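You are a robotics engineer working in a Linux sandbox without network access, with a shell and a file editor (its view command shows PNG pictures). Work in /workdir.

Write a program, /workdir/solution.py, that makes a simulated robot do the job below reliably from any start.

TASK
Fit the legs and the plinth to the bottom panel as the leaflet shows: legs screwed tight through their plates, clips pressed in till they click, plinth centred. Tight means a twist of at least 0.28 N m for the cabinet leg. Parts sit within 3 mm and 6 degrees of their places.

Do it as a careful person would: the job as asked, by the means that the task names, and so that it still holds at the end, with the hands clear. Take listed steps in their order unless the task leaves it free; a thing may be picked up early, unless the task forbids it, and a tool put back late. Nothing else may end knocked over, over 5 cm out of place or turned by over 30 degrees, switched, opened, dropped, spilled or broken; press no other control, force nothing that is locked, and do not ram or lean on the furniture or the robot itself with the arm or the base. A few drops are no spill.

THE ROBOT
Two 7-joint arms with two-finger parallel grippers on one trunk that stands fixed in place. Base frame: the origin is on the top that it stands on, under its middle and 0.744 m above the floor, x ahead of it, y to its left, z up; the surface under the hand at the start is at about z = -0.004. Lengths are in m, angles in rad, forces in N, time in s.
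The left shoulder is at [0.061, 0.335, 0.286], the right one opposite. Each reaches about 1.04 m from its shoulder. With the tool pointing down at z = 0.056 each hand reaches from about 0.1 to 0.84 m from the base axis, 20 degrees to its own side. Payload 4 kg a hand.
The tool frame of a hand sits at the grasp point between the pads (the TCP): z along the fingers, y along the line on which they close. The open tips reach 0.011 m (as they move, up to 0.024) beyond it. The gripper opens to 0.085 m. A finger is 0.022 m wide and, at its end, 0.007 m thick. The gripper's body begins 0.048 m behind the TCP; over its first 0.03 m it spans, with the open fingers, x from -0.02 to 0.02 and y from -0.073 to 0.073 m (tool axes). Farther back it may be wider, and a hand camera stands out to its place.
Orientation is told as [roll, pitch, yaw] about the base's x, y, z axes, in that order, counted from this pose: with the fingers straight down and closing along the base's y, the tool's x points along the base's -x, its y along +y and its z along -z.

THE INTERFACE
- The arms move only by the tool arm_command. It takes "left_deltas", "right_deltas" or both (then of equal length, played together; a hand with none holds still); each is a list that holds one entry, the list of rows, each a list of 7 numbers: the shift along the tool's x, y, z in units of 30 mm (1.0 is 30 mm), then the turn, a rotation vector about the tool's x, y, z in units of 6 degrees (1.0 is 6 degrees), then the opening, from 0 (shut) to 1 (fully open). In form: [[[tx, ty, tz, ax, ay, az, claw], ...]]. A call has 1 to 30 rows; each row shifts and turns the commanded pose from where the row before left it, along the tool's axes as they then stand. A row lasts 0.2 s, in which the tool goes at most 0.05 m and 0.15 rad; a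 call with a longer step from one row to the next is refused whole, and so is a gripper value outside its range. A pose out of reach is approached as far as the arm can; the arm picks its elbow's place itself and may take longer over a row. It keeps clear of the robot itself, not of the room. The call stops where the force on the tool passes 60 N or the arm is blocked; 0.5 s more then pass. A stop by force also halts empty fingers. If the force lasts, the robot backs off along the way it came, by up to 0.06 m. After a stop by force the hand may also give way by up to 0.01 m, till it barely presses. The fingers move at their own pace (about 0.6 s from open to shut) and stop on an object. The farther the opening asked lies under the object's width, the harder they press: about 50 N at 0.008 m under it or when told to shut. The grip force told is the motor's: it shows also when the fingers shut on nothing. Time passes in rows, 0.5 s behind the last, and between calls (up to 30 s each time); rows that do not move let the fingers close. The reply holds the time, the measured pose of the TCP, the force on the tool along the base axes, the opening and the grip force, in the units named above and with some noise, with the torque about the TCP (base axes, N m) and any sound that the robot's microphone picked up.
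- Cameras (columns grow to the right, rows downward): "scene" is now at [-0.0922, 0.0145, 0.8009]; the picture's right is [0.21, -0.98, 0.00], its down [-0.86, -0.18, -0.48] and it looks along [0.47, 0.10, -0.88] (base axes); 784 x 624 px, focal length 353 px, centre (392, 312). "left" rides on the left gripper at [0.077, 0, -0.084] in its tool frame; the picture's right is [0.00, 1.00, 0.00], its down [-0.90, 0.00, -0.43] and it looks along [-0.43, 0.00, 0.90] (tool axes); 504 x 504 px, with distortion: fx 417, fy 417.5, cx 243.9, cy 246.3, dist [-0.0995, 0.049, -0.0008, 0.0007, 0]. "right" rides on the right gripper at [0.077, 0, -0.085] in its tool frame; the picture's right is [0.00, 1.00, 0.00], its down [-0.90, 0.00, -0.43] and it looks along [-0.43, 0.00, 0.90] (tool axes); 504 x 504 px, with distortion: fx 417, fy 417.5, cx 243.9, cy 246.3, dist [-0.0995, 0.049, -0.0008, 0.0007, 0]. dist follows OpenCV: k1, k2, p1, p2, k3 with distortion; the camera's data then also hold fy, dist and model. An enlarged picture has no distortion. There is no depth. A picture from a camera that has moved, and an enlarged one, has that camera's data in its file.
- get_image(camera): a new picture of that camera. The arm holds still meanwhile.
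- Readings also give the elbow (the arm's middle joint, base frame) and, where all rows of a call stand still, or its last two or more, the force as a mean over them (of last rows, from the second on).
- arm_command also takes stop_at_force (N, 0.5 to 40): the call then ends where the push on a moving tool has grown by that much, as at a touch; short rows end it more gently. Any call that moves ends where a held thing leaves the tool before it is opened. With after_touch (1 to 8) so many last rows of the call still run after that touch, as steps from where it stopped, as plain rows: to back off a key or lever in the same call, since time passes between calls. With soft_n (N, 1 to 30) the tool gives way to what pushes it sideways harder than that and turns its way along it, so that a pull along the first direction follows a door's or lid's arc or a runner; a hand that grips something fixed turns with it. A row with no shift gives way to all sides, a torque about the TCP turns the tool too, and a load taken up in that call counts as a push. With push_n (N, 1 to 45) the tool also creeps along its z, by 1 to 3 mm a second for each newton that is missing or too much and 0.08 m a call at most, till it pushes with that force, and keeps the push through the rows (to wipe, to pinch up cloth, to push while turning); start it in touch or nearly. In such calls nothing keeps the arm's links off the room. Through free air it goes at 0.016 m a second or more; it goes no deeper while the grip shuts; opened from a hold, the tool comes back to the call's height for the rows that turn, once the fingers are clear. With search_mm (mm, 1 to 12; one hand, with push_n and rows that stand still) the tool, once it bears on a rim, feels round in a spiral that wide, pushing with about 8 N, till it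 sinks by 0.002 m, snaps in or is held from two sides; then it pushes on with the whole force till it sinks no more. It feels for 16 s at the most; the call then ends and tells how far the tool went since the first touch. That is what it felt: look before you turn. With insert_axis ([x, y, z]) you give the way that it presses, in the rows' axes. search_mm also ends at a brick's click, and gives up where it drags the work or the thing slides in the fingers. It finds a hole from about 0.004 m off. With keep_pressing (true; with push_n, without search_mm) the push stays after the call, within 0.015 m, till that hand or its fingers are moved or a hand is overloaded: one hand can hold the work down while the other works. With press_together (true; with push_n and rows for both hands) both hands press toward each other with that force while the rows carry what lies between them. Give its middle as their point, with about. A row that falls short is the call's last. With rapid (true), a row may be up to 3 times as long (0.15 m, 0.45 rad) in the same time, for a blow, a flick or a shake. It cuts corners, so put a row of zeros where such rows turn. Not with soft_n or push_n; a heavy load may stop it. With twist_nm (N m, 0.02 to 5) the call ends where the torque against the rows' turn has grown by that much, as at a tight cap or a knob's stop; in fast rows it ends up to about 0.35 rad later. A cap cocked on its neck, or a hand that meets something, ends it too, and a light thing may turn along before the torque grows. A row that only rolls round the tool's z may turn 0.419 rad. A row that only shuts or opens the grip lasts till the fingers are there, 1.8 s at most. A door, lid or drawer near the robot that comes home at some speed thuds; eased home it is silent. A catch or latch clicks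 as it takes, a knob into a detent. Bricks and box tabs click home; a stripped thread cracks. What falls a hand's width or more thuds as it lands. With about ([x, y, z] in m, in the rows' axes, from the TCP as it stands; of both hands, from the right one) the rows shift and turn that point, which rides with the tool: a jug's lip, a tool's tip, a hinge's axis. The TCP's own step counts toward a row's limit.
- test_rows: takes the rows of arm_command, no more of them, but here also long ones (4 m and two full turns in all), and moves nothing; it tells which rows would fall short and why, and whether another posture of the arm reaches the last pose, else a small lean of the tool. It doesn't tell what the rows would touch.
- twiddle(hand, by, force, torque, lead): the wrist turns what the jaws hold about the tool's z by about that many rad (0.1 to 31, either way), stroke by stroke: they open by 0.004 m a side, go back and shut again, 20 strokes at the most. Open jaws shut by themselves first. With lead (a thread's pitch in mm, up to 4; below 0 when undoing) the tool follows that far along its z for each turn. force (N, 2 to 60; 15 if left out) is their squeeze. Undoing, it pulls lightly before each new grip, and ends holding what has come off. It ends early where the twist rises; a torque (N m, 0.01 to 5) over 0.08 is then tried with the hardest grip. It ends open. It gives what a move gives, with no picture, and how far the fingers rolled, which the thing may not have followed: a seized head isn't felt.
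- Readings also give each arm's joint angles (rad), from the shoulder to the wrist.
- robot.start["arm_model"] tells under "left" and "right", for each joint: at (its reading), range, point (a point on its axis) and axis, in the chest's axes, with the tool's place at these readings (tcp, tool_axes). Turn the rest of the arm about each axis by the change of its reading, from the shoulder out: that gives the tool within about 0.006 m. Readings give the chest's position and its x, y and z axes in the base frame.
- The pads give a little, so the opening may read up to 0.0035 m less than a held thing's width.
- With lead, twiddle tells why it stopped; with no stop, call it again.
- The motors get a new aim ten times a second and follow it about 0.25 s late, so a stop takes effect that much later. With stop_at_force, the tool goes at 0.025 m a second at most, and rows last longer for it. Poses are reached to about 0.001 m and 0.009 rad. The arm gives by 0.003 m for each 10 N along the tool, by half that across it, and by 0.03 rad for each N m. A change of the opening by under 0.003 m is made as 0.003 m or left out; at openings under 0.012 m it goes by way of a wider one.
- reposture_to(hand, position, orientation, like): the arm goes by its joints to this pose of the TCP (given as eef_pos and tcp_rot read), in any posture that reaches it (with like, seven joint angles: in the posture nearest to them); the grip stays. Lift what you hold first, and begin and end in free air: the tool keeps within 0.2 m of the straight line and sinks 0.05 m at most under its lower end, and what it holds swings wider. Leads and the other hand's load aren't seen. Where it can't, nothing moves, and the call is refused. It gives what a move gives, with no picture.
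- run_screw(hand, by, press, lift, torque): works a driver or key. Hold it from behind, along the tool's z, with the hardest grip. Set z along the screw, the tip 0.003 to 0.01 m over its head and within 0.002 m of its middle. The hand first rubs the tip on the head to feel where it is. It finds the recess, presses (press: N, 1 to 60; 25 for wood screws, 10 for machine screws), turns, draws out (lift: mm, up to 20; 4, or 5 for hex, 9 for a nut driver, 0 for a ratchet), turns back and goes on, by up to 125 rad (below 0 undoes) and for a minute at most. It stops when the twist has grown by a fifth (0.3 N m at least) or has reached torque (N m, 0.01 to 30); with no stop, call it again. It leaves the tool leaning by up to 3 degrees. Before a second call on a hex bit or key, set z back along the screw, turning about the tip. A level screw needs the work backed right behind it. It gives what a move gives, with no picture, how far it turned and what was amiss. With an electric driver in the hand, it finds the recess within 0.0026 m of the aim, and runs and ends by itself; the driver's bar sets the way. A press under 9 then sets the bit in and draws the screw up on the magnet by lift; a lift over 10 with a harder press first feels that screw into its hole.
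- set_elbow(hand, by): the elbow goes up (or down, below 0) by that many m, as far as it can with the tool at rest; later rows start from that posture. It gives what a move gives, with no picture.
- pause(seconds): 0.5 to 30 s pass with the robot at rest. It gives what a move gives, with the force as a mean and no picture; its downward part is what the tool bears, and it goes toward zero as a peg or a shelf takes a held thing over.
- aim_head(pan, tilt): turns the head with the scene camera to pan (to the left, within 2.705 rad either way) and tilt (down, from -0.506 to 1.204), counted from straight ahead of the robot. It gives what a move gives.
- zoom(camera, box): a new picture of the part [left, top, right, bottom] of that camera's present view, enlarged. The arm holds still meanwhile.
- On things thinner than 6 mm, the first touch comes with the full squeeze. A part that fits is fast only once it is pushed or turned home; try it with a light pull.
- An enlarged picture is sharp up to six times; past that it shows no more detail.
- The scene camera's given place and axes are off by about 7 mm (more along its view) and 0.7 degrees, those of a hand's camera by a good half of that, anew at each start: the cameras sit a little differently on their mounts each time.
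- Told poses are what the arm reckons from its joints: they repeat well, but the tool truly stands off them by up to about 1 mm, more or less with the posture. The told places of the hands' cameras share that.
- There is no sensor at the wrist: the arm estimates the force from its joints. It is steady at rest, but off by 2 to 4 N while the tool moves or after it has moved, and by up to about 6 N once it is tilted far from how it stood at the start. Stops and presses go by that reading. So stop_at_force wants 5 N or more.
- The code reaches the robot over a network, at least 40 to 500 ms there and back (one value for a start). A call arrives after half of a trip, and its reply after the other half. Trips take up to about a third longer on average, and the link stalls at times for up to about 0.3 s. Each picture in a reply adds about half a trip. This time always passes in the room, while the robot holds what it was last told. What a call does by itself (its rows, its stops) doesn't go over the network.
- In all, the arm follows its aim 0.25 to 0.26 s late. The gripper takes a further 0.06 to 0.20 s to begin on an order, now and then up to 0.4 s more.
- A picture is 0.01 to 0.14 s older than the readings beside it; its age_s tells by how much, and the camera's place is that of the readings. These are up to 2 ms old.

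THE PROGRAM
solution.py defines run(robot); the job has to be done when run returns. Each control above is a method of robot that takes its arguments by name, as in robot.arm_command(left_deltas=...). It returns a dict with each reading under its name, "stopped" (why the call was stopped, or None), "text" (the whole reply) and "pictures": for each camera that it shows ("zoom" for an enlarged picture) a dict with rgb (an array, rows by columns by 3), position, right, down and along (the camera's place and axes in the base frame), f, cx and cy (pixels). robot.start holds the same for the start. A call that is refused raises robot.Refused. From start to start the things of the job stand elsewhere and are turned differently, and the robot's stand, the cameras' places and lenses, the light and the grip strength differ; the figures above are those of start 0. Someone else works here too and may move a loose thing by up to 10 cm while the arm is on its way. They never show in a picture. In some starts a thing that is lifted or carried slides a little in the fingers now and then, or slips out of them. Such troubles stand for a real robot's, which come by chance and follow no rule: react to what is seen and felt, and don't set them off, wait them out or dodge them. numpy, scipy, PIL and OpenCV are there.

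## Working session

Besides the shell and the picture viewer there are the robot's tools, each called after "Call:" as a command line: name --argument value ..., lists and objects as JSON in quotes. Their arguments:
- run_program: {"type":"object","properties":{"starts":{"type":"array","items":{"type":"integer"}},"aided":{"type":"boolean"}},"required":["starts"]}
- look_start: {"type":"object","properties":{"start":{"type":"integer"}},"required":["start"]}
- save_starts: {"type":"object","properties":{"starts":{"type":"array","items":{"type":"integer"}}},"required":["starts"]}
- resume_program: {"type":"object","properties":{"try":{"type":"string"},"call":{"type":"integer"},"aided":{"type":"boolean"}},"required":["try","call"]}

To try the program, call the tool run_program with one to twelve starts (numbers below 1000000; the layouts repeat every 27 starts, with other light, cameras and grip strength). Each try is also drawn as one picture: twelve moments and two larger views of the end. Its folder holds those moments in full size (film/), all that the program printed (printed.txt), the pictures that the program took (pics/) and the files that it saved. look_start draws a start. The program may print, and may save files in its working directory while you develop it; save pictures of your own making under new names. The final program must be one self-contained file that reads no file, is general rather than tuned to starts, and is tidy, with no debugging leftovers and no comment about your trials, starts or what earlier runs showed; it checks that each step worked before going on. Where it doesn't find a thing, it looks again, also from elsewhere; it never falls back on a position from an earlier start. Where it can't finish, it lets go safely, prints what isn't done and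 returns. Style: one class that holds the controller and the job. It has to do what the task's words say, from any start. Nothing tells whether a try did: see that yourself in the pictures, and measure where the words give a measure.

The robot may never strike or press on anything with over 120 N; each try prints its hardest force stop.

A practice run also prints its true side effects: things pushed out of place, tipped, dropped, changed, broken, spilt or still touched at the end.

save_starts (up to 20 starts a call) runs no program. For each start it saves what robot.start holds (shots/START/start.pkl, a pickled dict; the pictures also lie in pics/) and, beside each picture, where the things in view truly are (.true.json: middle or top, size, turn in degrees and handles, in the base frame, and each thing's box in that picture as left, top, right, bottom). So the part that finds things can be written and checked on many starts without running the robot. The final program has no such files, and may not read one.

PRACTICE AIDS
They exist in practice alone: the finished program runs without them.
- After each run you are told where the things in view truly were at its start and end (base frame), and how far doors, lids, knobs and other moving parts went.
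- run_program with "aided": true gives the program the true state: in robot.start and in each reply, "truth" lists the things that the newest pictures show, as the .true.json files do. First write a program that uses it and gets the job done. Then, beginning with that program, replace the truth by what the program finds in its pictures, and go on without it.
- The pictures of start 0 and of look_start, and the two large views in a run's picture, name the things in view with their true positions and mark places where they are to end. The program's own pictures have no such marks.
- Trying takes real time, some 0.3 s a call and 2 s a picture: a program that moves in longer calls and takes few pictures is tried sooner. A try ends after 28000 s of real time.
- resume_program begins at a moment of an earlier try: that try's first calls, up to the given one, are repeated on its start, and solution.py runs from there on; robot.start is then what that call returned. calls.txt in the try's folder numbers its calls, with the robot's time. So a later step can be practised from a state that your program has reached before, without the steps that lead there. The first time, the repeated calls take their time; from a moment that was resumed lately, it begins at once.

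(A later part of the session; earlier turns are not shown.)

```bash
cd /workdir && sed -n 1,520p src/n_job.py
```

```text
    # ------------------------------------------------------------ what lies where

    def loose(self, kind):
        return [thing for thing in self.things if thing.kind == kind and thing.seat is None]

    def seated(self, kind):
        return [thing for thing in self.things if thing.kind == kind and thing.seat is not None]

    def free_seats(self, kind):
        taken = [place_of(thing.seat) for thing in self.seated(kind)]
        return np.array([seat for seat in SEATS[kind] if all(length(place_of(seat) - at) > 0.04 for at in taken)])

    def forget(self, thing):
        self.things = [other for other in self.things if other is not thing]

    def nearest_seat(self, kind, pose):
        """Where a part in that pose would stand in the nearest free seat, in the panel's frame."""
        seats = np.vstack(shift(PROUD[kind] * Z) @ self.free_seats(kind)[:, None] @ SAME_WAYS[kind])
        return min(seats, key=lambda seat: np.linalg.norm((self.panel.pose @ seat - pose) * [1, 1, 1, 100]))

    def move_panel(self, pose):
        self.panel.pose = pose
        for thing in self.things:
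            if thing.seat is not None:
                thing.pose = pose @ thing.seat

    def take_stock(self):
        """Survey the bench: the big things, the height of everything else, and the small parts."""
        start = self.first["scene"]
        scans = list(self.survey(back_project(start, start.centre, 0), 0.62, 0.52))
        views = [view for scan in scans for view in scan]
        points = np.vstack([scan_points(scan, self.bench) for scan in scans])
        self.panel = find_board("panel", np.eye(4), views, points, self.bench, np.median(points[:, 2]) - 0.003, [])
        self.things = [self.panel]
        self.panel.pose, self.top = face_panel(self.panel.pose, views), self.panel.pose[2, 3] - PANEL_THICKNESS
        for kind, tilts in (("plinth", [0]), ("plate holder", [0]), ("leg holder", [0, np.pi / 2])):
            thing = max((find_board(kind, lying, views, points, self.bench, self.top, self.things)
                         for lying in turn(X, tilts)), key=lambda thing: thing.merit)
            if thing.merit > 0.55:
                self.things.append(thing)
        self.things += [make_thing("rest", plinth.pose) for plinth in self.loose("plinth")]
        self.heights = height_map(points - self.top * Z, self.bench, self.things)
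        for scan in scans:
            self.note_parts(scan)
        self.heights = height_map(points - self.top * Z, self.bench, self.things)

    def note_parts(self, views):
        """Add the small parts that a scan shows; of two in one place the better fit stays."""
        middles = cells_round(-9 * (X + Y), 9 * (X + Y))[1]
        depth, along = middles @ self.bench.way[:2], (middles - self.panel.pose[:2, 3]) @ self.bench.along[:2]
        outside = (depth < self.bench.front + 0.01) | (depth > self.bench.back - 0.02) | (np.abs(along) > 0.7)
        known = [thing for thing in self.things if thing.kind not in RESTING or thing.merit > 0.75]
        maps = [prepared(view, self.bench, known) for view in views]
        for part in find_parts(maps, known, np.maximum(tall_only(self.heights), 0.01 * outside), self.top):
            if abs((middle(part) - middle(self.panel)) @ self.bench.along) > 0.56:
                part.merit *= 0.7
            if part.merit < 0.75 and any(length(middle(part) - spot) < 0.025 for spot in self.mirages):
                continue
            rivals = [thing for thing in self.things if thing.kind in RESTING and length(middle(thing) - middle(part)) < 0.028]
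            if all(rival.merit < part.merit and rival.seat is None for rival in rivals):
                for rival in rivals:
                    self.forget(rival)
                self.things.append(part)
        for kind in RESTING:
            for spare in sorted(self.loose(kind), key=lambda part: -part.merit)[len(self.free_seats(kind)):]:
                if spare.merit < 0.7:
                    self.forget(spare)

    def without_others(self, views, thing):
        """The views, blind where the other parts hide the thing."""
        others = [other for other in self.things if other.kind in SEATS and other.merit > 0.75]
        others += [make_thing(held.kind, self.tool(hand) @ held.pose) for hand, held in self.held.items() if held]
        views = [SimpleNamespace(**{**vars(view), "blind": view.blind.copy()}) for view in views]
        edge = apply(thing.pose, SHAPES[thing.kind].edge[::3])
        for view, other in itertools.product(views, others):
            to_other, shape = inverse(other.pose), SHAPES[other.kind]
            if (length(middle(other) - middle(thing)) > 0.001
                    and crossed(shape.solids, apply(to_other, edge), place_of(to_other @ view.pose)).any()
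                    and (thing.kind not in ("leg", "plinth") or middle(other)[2] > middle(thing)[2] - 0.015)):
                view.blind |= silhouette(view, shape, other.pose, 0.002)
        return views

    def inspect(self, part):
        """Look at a loose part from close by. If it is no longer there, look round and raise."""
        self.map_obstacles()
        if part.kind == "plinth":
            views = self.scan(middle(part), 0.36)
            pose, share = fit_pose(SHAPES["plinth"], part.pose, views, (6, 4, 3, 2, 1.5, 1), slack_in(part.pose, *LEVEL))
            seen = make_thing("plinth", pose, share, share)
        else:
            views = self.scan(middle(part), 0.25)
            maps = [prepared(view, self.bench, self.things) for view in views]
            seen = polish(max(part_near((part.kind,), middle(part), maps, self.top, 6), fit_part(part.kind, part.pose, maps),
                              key=lambda thing: thing.merit), maps)
        log('seen', seen.kind, show(seen.pose), '%.2f %.2f' % (seen.share, seen.merit), 'moved', (middle(seen) - middle(part)) * 1e3)
        if seen.share < 0.35 or seen.merit < 0.5:
            self.forget(part)
            self.mirages.append(middle(part))
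            self.note_parts(self.scan(middle(part), 0.42))
            raise RuntimeError(f"the {part.kind} is not where it was")
        pose = rolled_level(seen.pose) if part.kind == "leg" else seen.pose
        sunk = self.top - 0.002 - apply(pose, SHAPES[part.kind].corners)[:, 2].min()
        part.pose, part.merit = shift(max(sunk, 0) * Z) @ pose, max(seen.merit, 0.8)
        around = cells_round(middle(part) - 0.1, middle(part) + 0.1)[0]
        self.heights[around] = tall_only(self.heights)[around]
        seat = self.nearest_seat(part.kind, pose)
        off = inverse(self.panel.pose @ seat) @ pose
        if length(place_of(off)) < 0.004 and length(turn_of(off)) < 0.15:
            part.seat, part.pose = seat, self.panel.pose @ seat
        for other in self.loose(part.kind):
            if other is not part and length(middle(other) - middle(part)) < 0.018:
                self.forget(other)
        self.note_parts(views)

    def search(self, kind):
        """Go over the bench again, from lower down, till a part of that kind turns up."""
        self.map_obstacles()
        self.mirages = []
        for views in self.survey(middle(self.panel), 0.66, 0.42):
            self.note_parts(views)
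            if any(part.merit > 0.7 for part in self.loose(kind)):
                return
        if not self.loose(kind):
            raise RuntimeError(f"no further {kind} is to be seen")

    def locate_panel(self, views, slack):
        """Measure anew where the panel lies; returns whether it was found near its last place."""
        guess = self.panel.pose
        pose, self.panel.share = fit_pose(SHAPES["panel"], guess, self.without_others(views, self.panel),
                                          (6, 5, 4, 3, 2, 1.2, 0.8, 0.8), slack_in(guess, *slack))
        log('panel', show(inverse(guess) @ pose), '%.2f' % self.panel.share)
        if self.panel.share > PANEL_SHARE:
            self.move_panel(pose)
        return self.panel.share > PANEL_SHARE

    def view_panel(self):
        """Scan the panel and measure where it lies, seeking it from higher up if it has been moved."""
        for _ in range(2):
            self.map_obstacles()
            views = self.scan(middle(self.panel) + 0.03 * Z, 0.36)
            if self.locate_panel(views, LEVEL):
                self.top = self.panel.pose[2, 3] - PANEL_THICKNESS
                return views
            views = self.scan(middle(self.panel), 0.55)
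            found = find_board("panel", np.eye(4), views, scan_points(views, self.bench), self.bench, self.top, [])
            self.move_panel(max(found.pose @ turn(Z, [0, np.pi]), key=lambda pose: pose[:3, 0] @ self.panel.pose[:3, 0]))
        raise RuntimeError("the panel is not to be seen")

    def review(self, kind):
        """See that the parts of a kind stand in their seats; any that does not counts as loose again."""
        views = self.view_panel()
        for part in self.seated(kind):
            pose, share = refit(kind, part.pose, SHOVES, self.without_others(views, part), SLIDING)
            off = inverse(part.pose) @ pose
            log('review', kind, show(off), '%.2f' % share)
            if not part.fast and (share < 0.25 or length(place_of(off)[int(kind == "plinth"):]) > 0.005):
                part.seat = None
            elif kind == "plinth":
                pose, share = fit_ends(pose, self.without_others(views, part))
                log('ends', show(inverse(part.pose) @ pose), '%.2f' % share)
                if share < 0.4:
                    raise RuntimeError("the ends of the plinth are not to be seen")
                part.pose, part.seat = pose, inverse(self.panel.pose) @ pose
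        if len(self.free_seats(kind)):
            raise RuntimeError(f"a {kind} is not in its seat")
        self.reviewed.add(kind)

    # ------------------------------------------------------------ planning grasps

    def grasp_costs(self, hand, poses, grasps, allowed=True, play=0.007, margin=0.004):
        """For each part pose (..., 4, 4) and each grasp: its cost, and the posture that hovers over it."""
        tools = poses[..., None, :, :] @ grasps.pose
        costs, postures = np.full(tools.shape[:-2], np.inf), np.zeros(tools.shape[:-2] + (7,))
        gap = np.full(costs.shape, -1.0)
        near = length(place_of(tools, -0.31 * Z) - self.arm[hand].points[1])
        fine = allowed & (tools[..., 2, 2] < -0.3) & (np.abs(tools[..., 2, 1]) < 0.53) & (near < 0.74) & (near > 0.23)
        for width in np.unique(grasps.width):
            some, balls = fine & (grasps.width == width), gripping_balls(width, play)
            balls[:, 3] += margin * (balls[:, 3] > 0.01)
            if some.any():
                gap[some] = self.hand_gap(balls, tools[some])
            some &= gap > 0
            if some.any():
                gap[some] = np.minimum(gap[some], self.hand_gap(balls[balls[:, 3] > 0.015], lifted(tools[some], HOVER)))
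        fine = gap > 0
        if fine.any():
            postures[fine], costs[fine] = self.best_posture(hand, np.stack([lifted(tools[fine], HOVER), tools[fine]], 1))
        return costs + 250 * (0.005 - gap).clip(0) + 2 * np.abs(tools[..., 2, 1]), postures

    def grasp_table(self, kind, poses, allowed, play):
        """The least cost, over the part's ways round, by pose, hand and grasp."""
        poses = poses[:, None] @ SAME_WAYS[kind]
        return np.stack([self.grasp_costs(hand, poses, GRASPS[kind], allowed, play)[0].min(1) for hand in HANDS], 1)

    def bench_spots(self, step):
        """Places on the bench before the robot, well inside its edges."""
        spots = grid(0.7, 1.0, 0, step=step) + 0.4 * X
        depth = spots @ self.bench.way
        return spots[(depth > self.bench.front + 0.14) & (depth < self.bench.back - 0.12) & (length(spots) > 0.17)]

    def staging_poses(self, part):
        """Poses in which the part could be laid down on free places of the bench."""
        if part.kind == "plinth":
            return part.home[None]
        spots = self.bench_spots(0.02)
        spots = spots[(np.abs((spots - middle(self.panel)) @ self.bench.along) < 0.47) & (spots[:, 0] > 0.08)]
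        room = np.minimum(self.field[cell_of(spots)][:, 0] * 1e-3, self.field[cell_of(spots)][:, 12] * 6e-4)
        reach = np.array([(np.abs(length(spots - arm.points[0] * [1, 1, 0]) - 0.48) - 0.1).clip(0) for arm in self.arm.values()])
        chosen = []
        for strain in (reach.max(0), reach.max(0), reach[0], reach[1]):
            score = room.clip(0, 0.1) - 0.3 * strain - 0.02 * length(spots - place_of(self.panel.pose)) - (room < 0.055)
            for spot in chosen:
                score -= length(spots - spot) < 0.12
            chosen.append(spots[score.argmax()])
        shape = SHAPES[part.kind]
        lying = RESTING[part.kind][0] @ shift(-middle_of(shape))
        lying = shift((self.top - apply(lying, shape.corners)[:, 2].min()) * Z) @ lying
        return np.array([shift(spot) @ turn(Z, yaw) @ lying for spot in chosen for yaw in np.arange(12) * np.pi / 6])

    def entries(self, kind):
        """The poses in which a part can be put in, and their added costs: a clip also goes in when it leans a little."""
        leans = np.array([0, 0.055, -0.055] if kind == "clip" else [0])
        seats = self.panel.pose @ self.free_seats(kind)
        return np.vstack(seats[:, None] @ turn(X, leans)), np.tile(40 * np.abs(leans), len(seats))

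    def seating_costs(self, kind):
        """By hand and grasp, the cost of putting a part straight into a free seat."""
        poses, extra = self.entries(kind)
        return (self.grasp_table(kind, poses, GRASPS[kind].final, 0.003) + extra[:, None, None]).min(0)

    def look_ahead(self, part):
        """What it costs to seat the part, with new grips on the way: from each hand's grasps, and from where it may be laid."""
        stages, grasps, held = self.staging_poses(part), GRASPS[part.kind], self.seating_costs(part.kind)
        handling = self.grasp_table(part.kind, stages, True, 0.007)
        for _ in range(3):
            laid = (handling + held + grasps.cost).min((1, 2)) + 4
            passed = (passing_table(part.kind) + (held + grasps.cost)[::-1, None]).min(2)
            held = np.minimum(np.minimum(held, passed), (handling + laid[:, None, None]).min(0))
        return SimpleNamespace(held=held, stages=stages, laid=laid)

    def plan_pick(self, part):
        """The way to take the part that costs least, with all that follows till it is seated."""
        self.map_obstacles(part)
        grasps, ways, part.home, part.ahead = GRASPS[part.kind], SAME_WAYS[part.kind], part.pose, None

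        def cheapest(onward, limit):
            best = None
            for (play, vector, extra), (h, hand) in itertools.product(APPROACHES, enumerate(HANDS)):
                if extra + (onward[h] + grasps.cost).min() >= limit:
                    continue
                turned = askew(grasps, vector)
                costs, over = self.grasp_costs(hand, part.pose @ ways, turned, onward[h] < limit, play)
< truncated lines 254-283 >
...er)
        given, shoulders = inverse(held.pose), [self.arm[hand].points[0] * [1, 1, 0] for hand in (giver, taker)]
        across = unit(given[:3, 2] - grasp[:3, 2])
        aside = unit(np.cross(across, given[:3, 2] + 0.01 * given[:3, 0]))
        level = np.eye(4)
        level[:3, :3] = across, aside, np.cross(across, aside)
        spots = self.bench_spots(0.08)
        spots = spots[np.argsort(length(spots - 0.38 * X))[:20]]
        spots = np.vstack([spots + (self.top + height) * Z for height in (0.14, 0.22, 0.32)])
        yaw, pitch, roll = block((0, 0.6, -0.6), (0, 0.5, -0.5), (0, 0.6, -0.6, 1.2, -1.2)).T
        turns = turn(Z, heading(shoulders[1] - shoulders[0]) + yaw) @ turn(Y, pitch) @ turn(X, roll) @ level
        poses = (shift(spots)[:, None] @ turns @ shift(-place_of(grasp))).reshape(-1, 4, 4)
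        costs, postures = 3 * poses[:, 2, 3], []
        stops = shift(np.outer([0, HOVER], -Z))
        for hand, path, balls in ((giver, given @ stops, self.load_balls(giver)), (taker, grasp @ stops[::-1], hand_balls(0.085))):
            over, cost = self.best_posture(hand, poses[:, None] @ path)
            costs += cost + self.effort(hand, over) + np.where(self.hand_gap(balls, poses @ path[0]) > 0.035, 0, np.inf)
            postures.append(over)
        for k in np.argsort(costs)[:min(np.isfinite(costs).sum(), 30)]:
            ours = self.moving_balls(giver, postures[0][k][None], self.load_balls(giver))
            theirs = self.moving_balls(taker, postures[1][k][None], gripping_balls(width, 0.007))
            if ball_gap(ours, theirs[0])[0] > 0.024:
                return SimpleNamespace(cost=costs[k], hand=taker, settled=grasp, width=width, play=0.007,
                                       offer=postures[0][k], over=postures[1][k])
        return None

    def plan_passing(self, giver, limit):
        """The best hand-over of the held part, if there is one that costs less than the limit."""
        held, grasps = self.held[giver], GRASPS[self.held[giver].kind]
        costs = (passing_costs(held.kind, inverse(held.pose), self.gap(giver)) + grasps.cost + self.doubt()
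                 + held.ahead.held[HANDS.index(other_hand(giver))])
        takers, options = SAME_WAYS[held.kind][:, None] @ grasps.pose, []
        while costs.min() < limit and len(options) < 2:
            i, g = np.unravel_index(costs.argmin(), costs.shape)
            plan = self.plan_meeting(giver, takers[i, g], grasps.width[g])
            if plan:
                plan.cost, plan.final = plan.cost + costs[i, g], grasps.final[g]
                options.append(plan)
            costs[(takers[..., :3, :3] * takers[i, g, :3, :3]).sum((2, 3)) > 2.6] = np.inf
        return min(options, key=lambda option: option.cost, default=None)

    def plan_touch(self, parts, grasps, play, move=np.eye(4)):
        """The easiest of the grasps on one of the seated parts, which is then to stay or to make that move."""
        options = []
        for part, hand in itertools.product(parts, HANDS):
            self.map_obstacles(part)
            ways = SAME_WAYS[part.kind]
            costs, over = self.grasp_costs(hand, np.array([part.pose, move @ part.pose])[:, None] @ ways, grasps, True, play)
            costs = costs.mean(0) + grasps.cost + self.effort(hand, over[0])
            i, g = np.unravel_index(costs.argmin(), costs.shape)
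            options.append(SimpleNamespace(cost=costs[i, g], hand=hand, part=part, grasp=grasps.pose[g],
                                           width=grasps.width[g], same=ways[i], play=play, over=over[0, i, g]))
        self.map_obstacles()
        if min(option.cost for option in options) == np.inf:
            raise RuntimeError(f"the {parts[0].kind} is out of reach")
        return min(options, key=lambda option: option.cost)

    def working_room(self, panel):
        """For a pose of the panel, how far the clips' seats are from the nearest column of the robot."""
        columns = np.array([arm.points[0, :2] for arm in self.arm.values()] + [MAST_BALLS[0, :2]])
        return length(apply(panel, CLIP_SEATS)[..., None, :2] - columns).min((-1, -2))

    def plan_panel_shift(self):
        """A short slide of the panel over free bench that gives more room at the clips' seats, if there is one."""
        now, shape = self.panel.pose, SHAPES["panel"]
        steps = grid(0.0451, 0.0451, 0.0451, step=0.005)
        ways = np.array([now @ shift(share * steps * [1, 1, 0]) @ turn(Z, 5 * share * steps[:, 2]) for share in (0, 0.5, 1)])
        self.map_obstacles(self.panel, *self.seated("plate"))
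        gaps = self.field[..., 0][cell_of(apply(ways, shape.edge[shape.edge[:, 2] < -0.015][::2]))]
        self.map_obstacles()
        free = (gaps >= gaps[0].clip(0, 12)).all((0, 2)) & (length(place_of(ways[2] - self.panel.home)) < 0.045)
        gain = self.working_room(ways[2]).clip(0, CRAMPED + 0.025) - self.working_room(now) - 0.2 * length(steps)
        best = (gain * free).argmax()
        return ways[2, best] @ inverse(now) if gain[best] * free[best] > 0.006 else None

    def plan_tightening(self, leg):
        """One hand's strokes about the leg, and the other's hold on another leg, clear of each other."""
        ways, grasps, holds = SAME_WAYS["leg"], GRASPS["leg"], {hand: [] for hand in HANDS}
        balls = hand_balls(grasps.width[0] + 0.014)
        for other in self.seated("leg"):
            self.map_obstacles(other)
            for hand in HANDS if other is not leg else ():
                costs, over = self.grasp_costs(hand, other.pose @ ways, grasps, grasps.width == grasps.width[0])
                holds[hand] += [SimpleNamespace(cost=costs[i, g] + self.effort(hand, over[i, g]), hand=hand, part=other,
                                                grasp=grasps.pose[g], width=grasps.width[g], same=ways[i], play=0.007,
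                                                over=over[i, g]) for i, g in np.argwhere(costs < 4)]
        self.map_obstacles(leg)
        options = []
        for hand, arc in itertools.product(HANDS, (1.2, 0.8, 0.45)):
            helps = holds[other_hand(hand)]
            if not helps:
                continue
            helper = self.moving_balls(other_hand(hand), np.array([hold.over for hold in helps]), balls[balls[:, 3] > 0.01])
            helper = np.concatenate([helper, helper - [0, 0, HOVER, 0]], 1)
            middles = (leg.pose @ ways[:, None] @ TWISTS.pose).reshape(-1, 4, 4)
            swings = leg.pose @ turn(Z, arc * np.array([0, 0.5, 1, 0.5, 0, -0.5, -1])) @ inverse(leg.pose)
            paths = np.concatenate([lifted(middles, HOVER)[:, None], swings @ middles[:, None]], 1)
            over, costs = self.best_posture(hand, paths)
            gaps = self.hand_gap(balls, paths.reshape(-1, 4, 4)).reshape(len(paths), -1).min(1)
            costs += np.where(gaps > 0.008, 0, np.inf) + np.tile(TWISTS.cost, len(ways)) + 1.5 / arc + self.effort(hand, over)
            for k in np.argsort(costs)[:min(np.isfinite(costs).sum(), 40)]:
                if options and costs[k] > min(option[0] for option in options):
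                    break
                postures = solve_posture(self.arm[hand], np.repeat(paths[k], 3, 0), np.tile([-0.3, 0, 0.3], len(paths[k])))[0]
                swept = np.vstack([*link_balls(forward(self.arm[hand], np.vstack([postures, over[k]]))[0]),
                                   *carried_balls(balls[balls[:, 3] > 0.01], paths[k])])
                apart = ball_gap(helper, swept)
                total = np.array([hold.cost for hold in helps]) + np.where(apart > 0.025, 25 * (0.08 - apart).clip(0), np.inf)
                i, g = divmod(k, len(TWISTS.cost))
                stroke = SimpleNamespace(hand=hand, grasp=TWISTS.pose[g], width=TWISTS.width[g], same=ways[i], play=0.007,
                                         over=over[k], arc=arc)
                options.append((costs[k] + total.min(), stroke, helps[total.argmin()]))
        self.map_obstacles()
        cost, stroke, hold = min(options, key=lambda option: option[0], default=(np.inf, None, None))
        if cost == np.inf:
            raise RuntimeError("no way to hold the panel and turn the leg")
        log('twist %.1f' % cost, stroke.hand, stroke.arc, show(stroke.grasp @ FINGERS_DOWN), 'hold', show(hold.grasp @ FINGERS_DOWN), length(middle(hold.part) - middle(leg)))
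        return stroke, hold

    # ------------------------------------------------------------ picking and placing

    def look_at(self, hand, kind, pose):
        """A close view of a part from a hand's camera."""
        corners = apply(pose, SHAPES[kind].corners)
        return self.look(hand, np.vstack(corners + 0.006 * np.vstack([np.eye(3), -np.eye(3)])[:, None]))

    def hover(self, plan, alone=True):
        """Open the fingers as far as the plan says and bring them over their goal."""
        self.grip(plan.hand, plan.width + 2 * plan.play)
        self.go(plan.hand, plan.over, alone)

    def reach_for(self, part, plan):
        """From the hover, see that the part is still there and lower the open fingers round it."""
        hand, pose, views = plan.hand, part.pose @ plan.same, []
        for height in (0.035, 0):
            views += self.without_others([self.look_at(hand, part.kind, pose)], part)
            pose, share = refit(part.kind, pose, SHOVES, views, SLIDING)
            log('before grasp', show(inverse(part.pose @ plan.same) @ pose), '%.2f' % share)
            if share < 0.3 - 0.03 * min(self.mishaps, 4):
                self.panel.share *= part.seat is None
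                raise RuntimeError(f"the {part.kind} has been moved")
            if height:
                self.glide(hand, lifted(pose @ plan.grasp, height))
        goal = pose @ plan.grasp
        if self.line(hand, goal, 0.004, stop_at_force=9) and length(place_of(goal) - place_of(self.tool(hand))) > 0.004:
            raise RuntimeError(f"the fingers met something beside the {part.kind}")

    def take_hold(self, plan):
        self.grip(plan.hand, 0)
        if abs(self.gap(plan.hand) - plan.width) > 0.005:
            raise RuntimeError("the fingers did not close on the part")

    def note_held(self, part, plan):
        part.pose, part.grasp, part.final = inverse(plan.settled), plan.settled, plan.final
        part.share, part.waited = 1.0, False
        self.held = {plan.hand: part, other_hand(plan.hand): None}

    def pick(self, kind):
        """Pick up a loose part of the kind, by a grasp from which it can be brought to a seat."""
        if not self.loose(kind):
            self.search(kind)
        part = max(self.loose(kind), key=lambda part: min(part.merit, 0.8) - 0.1 * part.tries
                   - 0.05 * length(middle(part) - middle(self.panel)))
        part.tries = max(part.tries, 0) + 1
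        self.inspect(part)
        if part.seat is not None:
            return
        plan = self.plan_pick(part)
        self.map_obstacles()
        self.hover(plan)
        self.reach_for(part, plan)
        self.take_hold(plan)
        self.forget(part)
        skin, up = apply(part.pose, SHAPES[kind].skin), 0.08 * Z
        self.note_held(part, plan)
        for leg in self.seated("leg"):
            away = min((skin - middle(leg)) * [1, 1, 0], key=length)
            if length(away) < 0.024:
                self.glide(plan.hand, shift(0.01 * unit(away) + 0.012 * Z) @ self.tool(plan.hand), 0.005)
        self.glide(plan.hand, shift(up) @ self.tool(plan.hand), 0.02)

    def see_held(self, hand):
        """Measure how the part lies in the fingers; it may have slid, swivelled or rolled between the pads."""
        held, tool = self.held[hand], self.tool(hand)
        if self.gap(hand) < 0.004:
            raise RuntimeError(f"the {held.kind} has slipped out")
        part = make_thing(held.kind, tool @ shift(-place_of(held.pose @ held.grasp) * Y) @ held.pose)
        views = self.without_others([self.look_at(hand, held.kind, part.pose)], part)
        nudges = tool @ SLIPS @ inverse(tool)
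        if held.kind == "plate":
            nudges = np.vstack([nudges, part.pose @ SPINS @ inverse(part.pose)])
        pose, share = refit(held.kind, part.pose, nudges, views, NEARLY)
        if share < min(0.7, held.share - 0.04):
            wide = refit(held.kind, part.pose, tool @ SLIDES @ inverse(tool), views, NEARLY)
            pose, share = wide if wide[1] > share + 0.03 else (pose, share)
        log('in hand', show(inverse(part.pose) @ pose), '%.2f' % share)
        held.pose, held.share = inverse(tool) @ pose if share > HELD_SHARE else held.pose, share

    def arrive(self, hand, posture):
        """Carry the held part to a posture and see that it still lies in the fingers as it did."""
        before = self.held[hand].pose
        self.go(hand, posture)
        self.see_held(hand)
        slide = self.held[hand].pose @ inverse(before)
        if length(place_of(slide)) > 0.003 or length(turn_of(slide)) > 0.07:
            raise RuntimeError(f"the {self.held[hand].kind} has slid in the fingers")

    def insert(self, plan):
        """Lower the held part into its seat. Where it meets the rim, lift it and try a little aside."""
        hand, held, seat = plan.hand, self.held[plan.hand], inverse(self.panel.pose) @ plan.goal
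        self.arrive(hand, plan.over)
        views = [self.look(hand)]
        if held.kind == "plinth":
            self.glide(hand, shift(0.03 * self.panel.pose[:3, 1] + 0.03 * Z) @ self.tool(hand))
        else:
            self.line(hand, shift((DEPTH[held.kind] + 0.022) * Z) @ plan.goal @ plan.grasp, 0.005, stop_at_force=8)
        if not self.locate_panel([*views, self.look(hand)], FLOATING) and not held.waited:
            held.waited = True
            raise RuntimeError("the panel is not where it was")
        clicks, over = self.clicks, shift((DEPTH[held.kind] + 0.005) * Z)
        for miss in MISSES[held.kind]:
            goal = self.panel.pose @ seat @ miss @ inverse(held.pose)
            if held.kind == "plinth":
                self.glide(hand, shift((self.tool(hand) - goal)[2, 3] * Z) @ goal)
            self.glide(hand, over @ goal, 0.015)
            self.glide(hand, over @ goal)
            bias = self.force(hand)
            self.line(hand, shift((PROUD[held.kind] - 0.006) * Z) @ goal, 0.0015, stop_at_force=7)
            log('SHORT', (place_of(self.tool(hand)) - place_of(goal)) * 1e3)
            self.see_held(hand)
            off = inverse(self.panel.pose @ seat) @ self.tool(hand) @ held.pose
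            log('off', show(off))
            if -0.007 < off[2, 3] < PROUD[held.kind] + 0.4 * DEPTH[held.kind] and off[2, 2] > np.cos(0.08):
                if held.kind == "clip":
                    self.push_home(hand, bias, clicks)
                self.release(hand)
                held.seat, held.tries = self.nearest_seat(held.kind, self.panel.pose @ seat), 0
                held.fast = held.kind == "clip" and self.clicks > clicks
```

```bash
cd /workdir && sed -n 250,286p src/n_job.py; echo ..........; sed -n 520,777p src/n_job.py
```

```text
                if extra + (onward[h] + grasps.cost).min() >= limit:
                    continue
                turned = askew(grasps, vector)
                costs, over = self.grasp_costs(hand, part.pose @ ways, turned, onward[h] < limit, play)
                costs += grasps.cost + self.effort(hand, over) + extra + onward[h]
                i, g = np.unravel_index(costs.argmin(), costs.shape)
                if costs[i, g] < limit:
                    limit = costs[i, g]
                    best = SimpleNamespace(hand=hand, grasp=turned.pose[g], settled=grasps.pose[g], width=grasps.width[g],
                                           final=grasps.final[g], same=ways[i], play=play, over=over[i, g])
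                    best.note = (hand, '%.1f of %.1f' % (limit - onward[h, g], limit), 'w%.0f' % (grasps.width[g] * 1e3), vector, show(grasps.pose[g] @ FINGERS_DOWN))  # DEV
            return best

        plan = cheapest(self.seating_costs(part.kind), 5)
        if plan is None:
            part.ahead = self.look_ahead(part)
            plan = cheapest(part.ahead.held, np.inf)
        if plan is None:
            raise RuntimeError(f"no way to take the {part.kind} to a seat")
        log('pick plan', *plan.note)
        return plan

    def plan_placing(self, hand, poses, extra):
        """Of the poses, each with its extra cost, the one that the held part is best brought to."""
        held, ways = self.held[hand], SAME_WAYS[self.held[hand].kind]
        grasp = SimpleNamespace(pose=inverse(held.pose)[None], width=np.array([self.gap(hand)]))
        costs, over = self.grasp_costs(hand, poses[:, None] @ ways, grasp, True, 0.003, 0.001)
        costs = (costs + self.effort(hand, over))[..., 0] + np.reshape(extra, (-1, 1))
        k, i = np.unravel_index(costs.argmin(), costs.shape)
        return SimpleNamespace(cost=costs[k, i], hand=hand, goal=poses[k] @ ways[i], over=over[k, i, 0], grasp=grasp.pose[0])

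    def plan_meeting(self, giver, grasp, width):
        """The postures in which the hands best meet in the air, for the other to take the held part by that grasp."""
        held, taker = self.held[giver], other_hand(giver)
        given, shoulders = inverse(held.pose), [self.arm[hand].points[0] * [1, 1, 0] for hand in (giver, taker)]
        across = unit(given[:3, 2] - grasp[:3, 2])
        aside = unit(np.cross(across, given[:3, 2] + 0.01 * given[:3, 0]))
..........
                held.fast = held.kind == "clip" and self.clicks > clicks
                self.move_panel(self.panel.pose)
                return
            self.glide(hand, shift((over[2, 3] - off[2, 3]) * Z) @ self.tool(hand), 0.01)
            self.see_held(hand)
        held.final, self.panel.share = held.kind == "plinth", 0
        raise RuntimeError(f"the {held.kind} does not go in")

    def set_down(self, plan):
        self.arrive(plan.hand, plan.over)
        goal = plan.goal @ inverse(self.held[plan.hand].pose)
        self.glide(plan.hand, shift(0.03 * Z) @ goal, 0.015)
        self.line(plan.hand, shift(-0.002 * Z) @ goal, 0.003, stop_at_force=6)
        self.release(plan.hand)

    def hand_over(self, plan):
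        """Pass the held part, in the air, to the other hand."""
        taker, giver = plan.hand, other_hand(plan.hand)
        self.arrive(giver, plan.offer)
        self.hover(plan, alone=False)
        self.see_held(giver)
        held, back = self.held[giver], shift(-HOVER * Z)
        goal = self.tool(giver) @ held.pose @ plan.settled
        self.glide(taker, goal @ shift(-0.035 * Z))
        try:
            self.line(taker, goal, 0.004, stop_at_force=7)
            log('short of the part', show(inverse(goal) @ self.tool(taker)))
            if length(place_of(goal) - place_of(self.tool(taker))) > 0.004:
                raise RuntimeError("the hands did not meet")
            self.take_hold(plan)
        except RuntimeError:
            self.grip(taker, plan.width + 2 * plan.play)
            self.glide(taker, self.tool(taker) @ back, 0.02)
            raise
        self.grip(giver, self.gap(giver) + 0.012)
        self.note_held(held, plan)
        self.glide(giver, self.tool(giver) @ back, 0.02)

    def release(self, hand):
        self.grip(hand, self.gap(hand) + 0.007)
        held, self.held[hand] = self.held[hand], None
        if held:
            held.pose = self.tool(hand) @ held.pose
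            self.things.append(held)
        self.glide(hand, lifted(self.tool(hand), HOVER), 0.02)

    def deliver(self, hand):
        """Take the held part one move nearer to a seat: into it, on to the bench or into the other hand."""
        held = self.held[hand]
        self.see_held(hand)
        self.map_obstacles()
        unseen = 20 * (held.share < HELD_SHARE)
        poses, extra = self.entries(held.kind)
        seating = self.plan_placing(hand, poses, extra + (unseen if held.final else np.inf))
        if seating.cost < 5:
            return self.insert(seating)
        held.ahead = held.ahead or self.look_ahead(held)
        laying = self.plan_placing(hand, held.ahead.stages, held.ahead.laid.clip(0, 50) + 50 * (held.kind == "plinth"))
        passing = self.plan_passing(hand, min(seating.cost, laying.cost) - unseen)
        log('deliver', seating.cost, laying.cost, passing and passing.cost)
        if passing and passing.cost < min(seating.cost, laying.cost) + 1.5:
            return self.hand_over(passing)
        if min(seating.cost, laying.cost) == np.inf:
            raise RuntimeError(f"no way on with the {held.kind}")
        return self.insert(seating) if seating.cost < laying.cost else self.set_down(laying)

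    def shift_panel(self):
        """Slide the panel a little away from the robot, by a plate that sits in it."""
        self.panel.tries += 1
        move = self.plan_panel_shift()
        if move is None:
            return
        plan = self.plan_touch(self.seated("plate"), GRASPS["plate"], 0.005, move)
        self.hover(plan)
        self.reach_for(plan.part, plan)
        self.take_hold(plan)
        start = self.tool(plan.hand)
        self.line(plan.hand, move @ start, 0.004, stop_at_force=18)
        self.move_panel(shift(place_of(self.tool(plan.hand) - move @ start) * [1, 1, 0]) @ move @ self.panel.pose)
        self.panel.share = 0
        self.release(plan.hand)
        self.view_panel()

    # ------------------------------------------------------------ making fast

    def tighten(self, leg):
        """Screw the leg in, stroke by stroke, while the other hand keeps the panel from turning."""
        stroke, hold = self.plan_tightening(leg)
        hand = stroke.hand
        self.make_room(hold.hand, self.moving_balls(hand, stroke.over[None], self.load_balls(hand)))
        self.hover(stroke)
        self.hover(hold, alone=False)
        self.reach_for(hold.part, hold)
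        self.take_hold(hold)
        self.reach_for(leg, stroke)
        start, stops = self.tool(hand), 0

        def rolled():
            return -turn_of(self.tool(hand) @ inverse(start))[2]

        def about_leg(tool, angle, lead=0.0):
            return tool @ inverse(stroke.grasp) @ shift(-lead * angle * Z) @ turn(Z, -angle) @ stroke.grasp

        def roll_to(angle, pace, lead, **options):
            steps = np.linspace(0, angle - rolled(), int(abs(angle - rolled()) / pace) + 2)[1:]
            return self.follow(hand, [about_leg(self.tool(hand), step, lead) for step in steps], **options)

        while stops < (2 if leg.turned > THREAD_TURN - 1.5 else 4):
            if leg.turned > THREAD_TURN + 12:
                leg.turned = THREAD_TURN
                raise RuntimeError("the leg does not get tight")
            roll_to(-stroke.arc, 0.14, 0)
            if length(place_of(about_leg(start, -stroke.arc) - self.tool(hand))) > 0.0015:
                self.glide(hand, about_leg(start, -stroke.arc))
            self.take_hold(stroke)
            pace = 0.025 if stops else 0.05 if leg.turned + 2 * stroke.arc > THREAD_TURN - 1.5 else 0.14
            before = rolled()
            stopped = roll_to(stroke.arc, pace, 0.0006, twist_nm=TIGHT)
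            leg.turned += rolled() - before
            stops = (stops + 1 if rolled() - before < 0.5 else 1) if stopped else 0
            log('stroke', leg.turned, stops, (place_of(self.tool(hand)) - place_of(start)) * 1e3, self.force(hand), self.force(hold.hand))
            if stopped and "torque" not in stopped:
                raise RuntimeError(stopped)
            self.grip(hand, stroke.width + 2 * stroke.play)
        leg.seat, leg.fast = shift(-PROUD["leg"] * Z) @ leg.seat, True
        roll_to(0, 0.14, 0)
        self.glide(hand, lifted(self.tool(hand), HOVER))
        self.release(hold.hand)

    def push_home(self, hand, bias, clicks):
        """Press straight down, harder and harder, till there is a further click or the full force is reached."""
        for _ in range(14):
            force = self.force(hand) - bias
            if self.clicks > clicks or force[2] > FULL_PUSH:
                return
            step = 0.0003 * force * [1, 1, 0] - min(0.0035, 0.0004 * (FULL_PUSH + 3 - force[2])) * Z
            if self.follow(hand, shift([step / 2, step]) @ self.tool(hand)):
                return

    def press(self, clip):
        """Press the clip home with the tips of the shut fingers. One that bears the full force twice is home already."""
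        plan = self.plan_touch([clip], PRESSES, 0)
        hand, clicks = plan.hand, self.clicks
        self.go(hand, plan.over)
        self.reach_for(clip, plan)
        bias = self.force(hand)
        self.line(hand, shift(-0.007 * Z) @ self.tool(hand), 0.0015, stop_at_force=6)
        self.push_home(hand, bias, clicks)
        clip.pressed += (self.force(hand) - bias)[2] > FULL_PUSH - 3
        clip.fast = self.clicks > clicks or clip.pressed > 1
        self.glide(hand, shift(HOVER * Z) @ self.tool(hand), 0.02)
        if not clip.fast:
            self.reviewed.discard("clip")
            raise RuntimeError("the clip did not click")

    def centre(self, plinth):
        """Slide the plinth along in its clips, unless it is centred."""
        plinth.fast = abs(plinth.seat[0, 3]) < min(0.0007 + 0.0003 * plinth.tries, 0.0025)
        if plinth.fast:
            return
        plan = self.plan_touch([plinth], GRASPS["plinth"], 0.005)
        self.hover(plan)
        self.reach_for(plinth, plan)
        self.reviewed.discard("plinth")
        self.take_hold(plan)
        along = shift(-plinth.seat[0, 3] * self.panel.pose[:3, 0])
        self.glide(plan.hand, shift(0.003 * Z) @ along @ self.tool(plan.hand), 0.002)
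        plinth.seat = shift(-plinth.seat[0, 3] * X) @ plinth.seat
        self.line(plan.hand, shift(-0.006 * Z) @ self.tool(plan.hand), 0.0015, stop_at_force=7)
        self.release(plan.hand)

    # ------------------------------------------------------------ the whole job

    def begin(self):
        if self.bench is None:
            for hand in HANDS:
                self.calibrate(hand)
            self.find_wall()
        for hand in HANDS:
            self.glide(hand, shift(max(0.36 - self.tool(hand)[2, 3], 0) * Z) @ self.tool(hand))
        self.take_stock()
        self.view_panel()
        self.panel.home = self.panel.pose
        self.reviewed.add("panel")

    def undone(self):
        """The kinds of parts, in the leaflet's order, that are not all fast yet."""
        return [kind for kind, seats in SEATS.items() if sum(part.fast for part in self.seated(kind)) < len(seats)]

    def advance(self, kind):
        """Do the next thing that the leaflet's step for that kind still needs."""
        if "panel" not in self.reviewed:
            self.begin()
        elif any(self.held.values()):
            self.deliver("left" if self.held["left"] else "right")
        elif self.seated("plate") and self.panel.tries < 3 and self.working_room(self.panel.pose) < CRAMPED:
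            self.shift_panel()
        elif len(self.free_seats(kind)):
            self.pick(kind)
        elif kind not in self.reviewed:
            self.review(kind)
        else:
            part = min((part for part in self.seated(kind) if not part.fast), key=lambda part: part.tries)
            part.tries += 1
            if kind == "plate":
                part.fast = True
            else:
                {"leg": self.tighten, "clip": self.press, "plinth": self.centre}[kind](part)

    def recover(self):
        """After a mishap: note what has slipped out, lift the hands, and find the panel if it is in doubt."""
        for hand, held in self.held.items():
            low = self.tool(hand)[2, 3] < self.top + 0.11
            if held:
                self.grip(hand, 0)
            if held and self.gap(hand) < 0.004:
                held.pose, held.tries, self.held[hand] = self.tool(hand) @ held.pose, -9, None
                held.pose = shift((self.top + 0.015 - middle(held)[2]) * Z) @ held.pose
                self.things.append(held)
            if low and self.held[hand]:
                self.glide(hand, shift(0.05 * Z) @ self.tool(hand), 0.02)
            elif low:
                self.release(hand)
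        if "panel" in self.reviewed and self.panel.share < PANEL_SHARE:
            self.view_panel()

    def stand_clear(self):
        """Lay down what is still held and take both hands away from the work."""
        self.map_obstacles()
        for hand in HANDS:
            if self.held[hand]:
                plan = self.plan_placing(hand, self.staging_poses(self.held[hand]), 0)
                if plan.cost < np.inf:
                    self.travel(hand, plan.over)
                self.line(hand, shift((self.top - self.tool(hand)[2, 3]) * Z) @ self.tool(hand), 0.004, stop_at_force=6)
                self.release(hand)
            self.make_room(hand, np.array([[[*middle(self.panel), 0.08]]]))

    def work(self):
        most, idle, troubled = 0, 0, False
        while self.undone() and idle < 30:
            try:
                if troubled:
                    self.recover()
                checkpoint(self, self.undone()[0])
                troubled = False
                self.advance(self.undone()[0])
            except RuntimeError as error:
                print(f"Trying again: {error}")
                self.mishaps, troubled = self.mishaps + 1, True
            done = sum(1 + thing.fast for thing in self.things if thing.seat is not None)
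            most, idle, self.mishaps = (done, 0, 0) if done > most else (most, idle + 1, self.mishaps)
        try:
            self.recover()
            self.stand_clear()
        except RuntimeError as error:
            print(f"The hands could not be cleared: {error}")
        print("Not done: " + ", ".join(self.undone()) if self.undone() else "All parts are fitted.")
```

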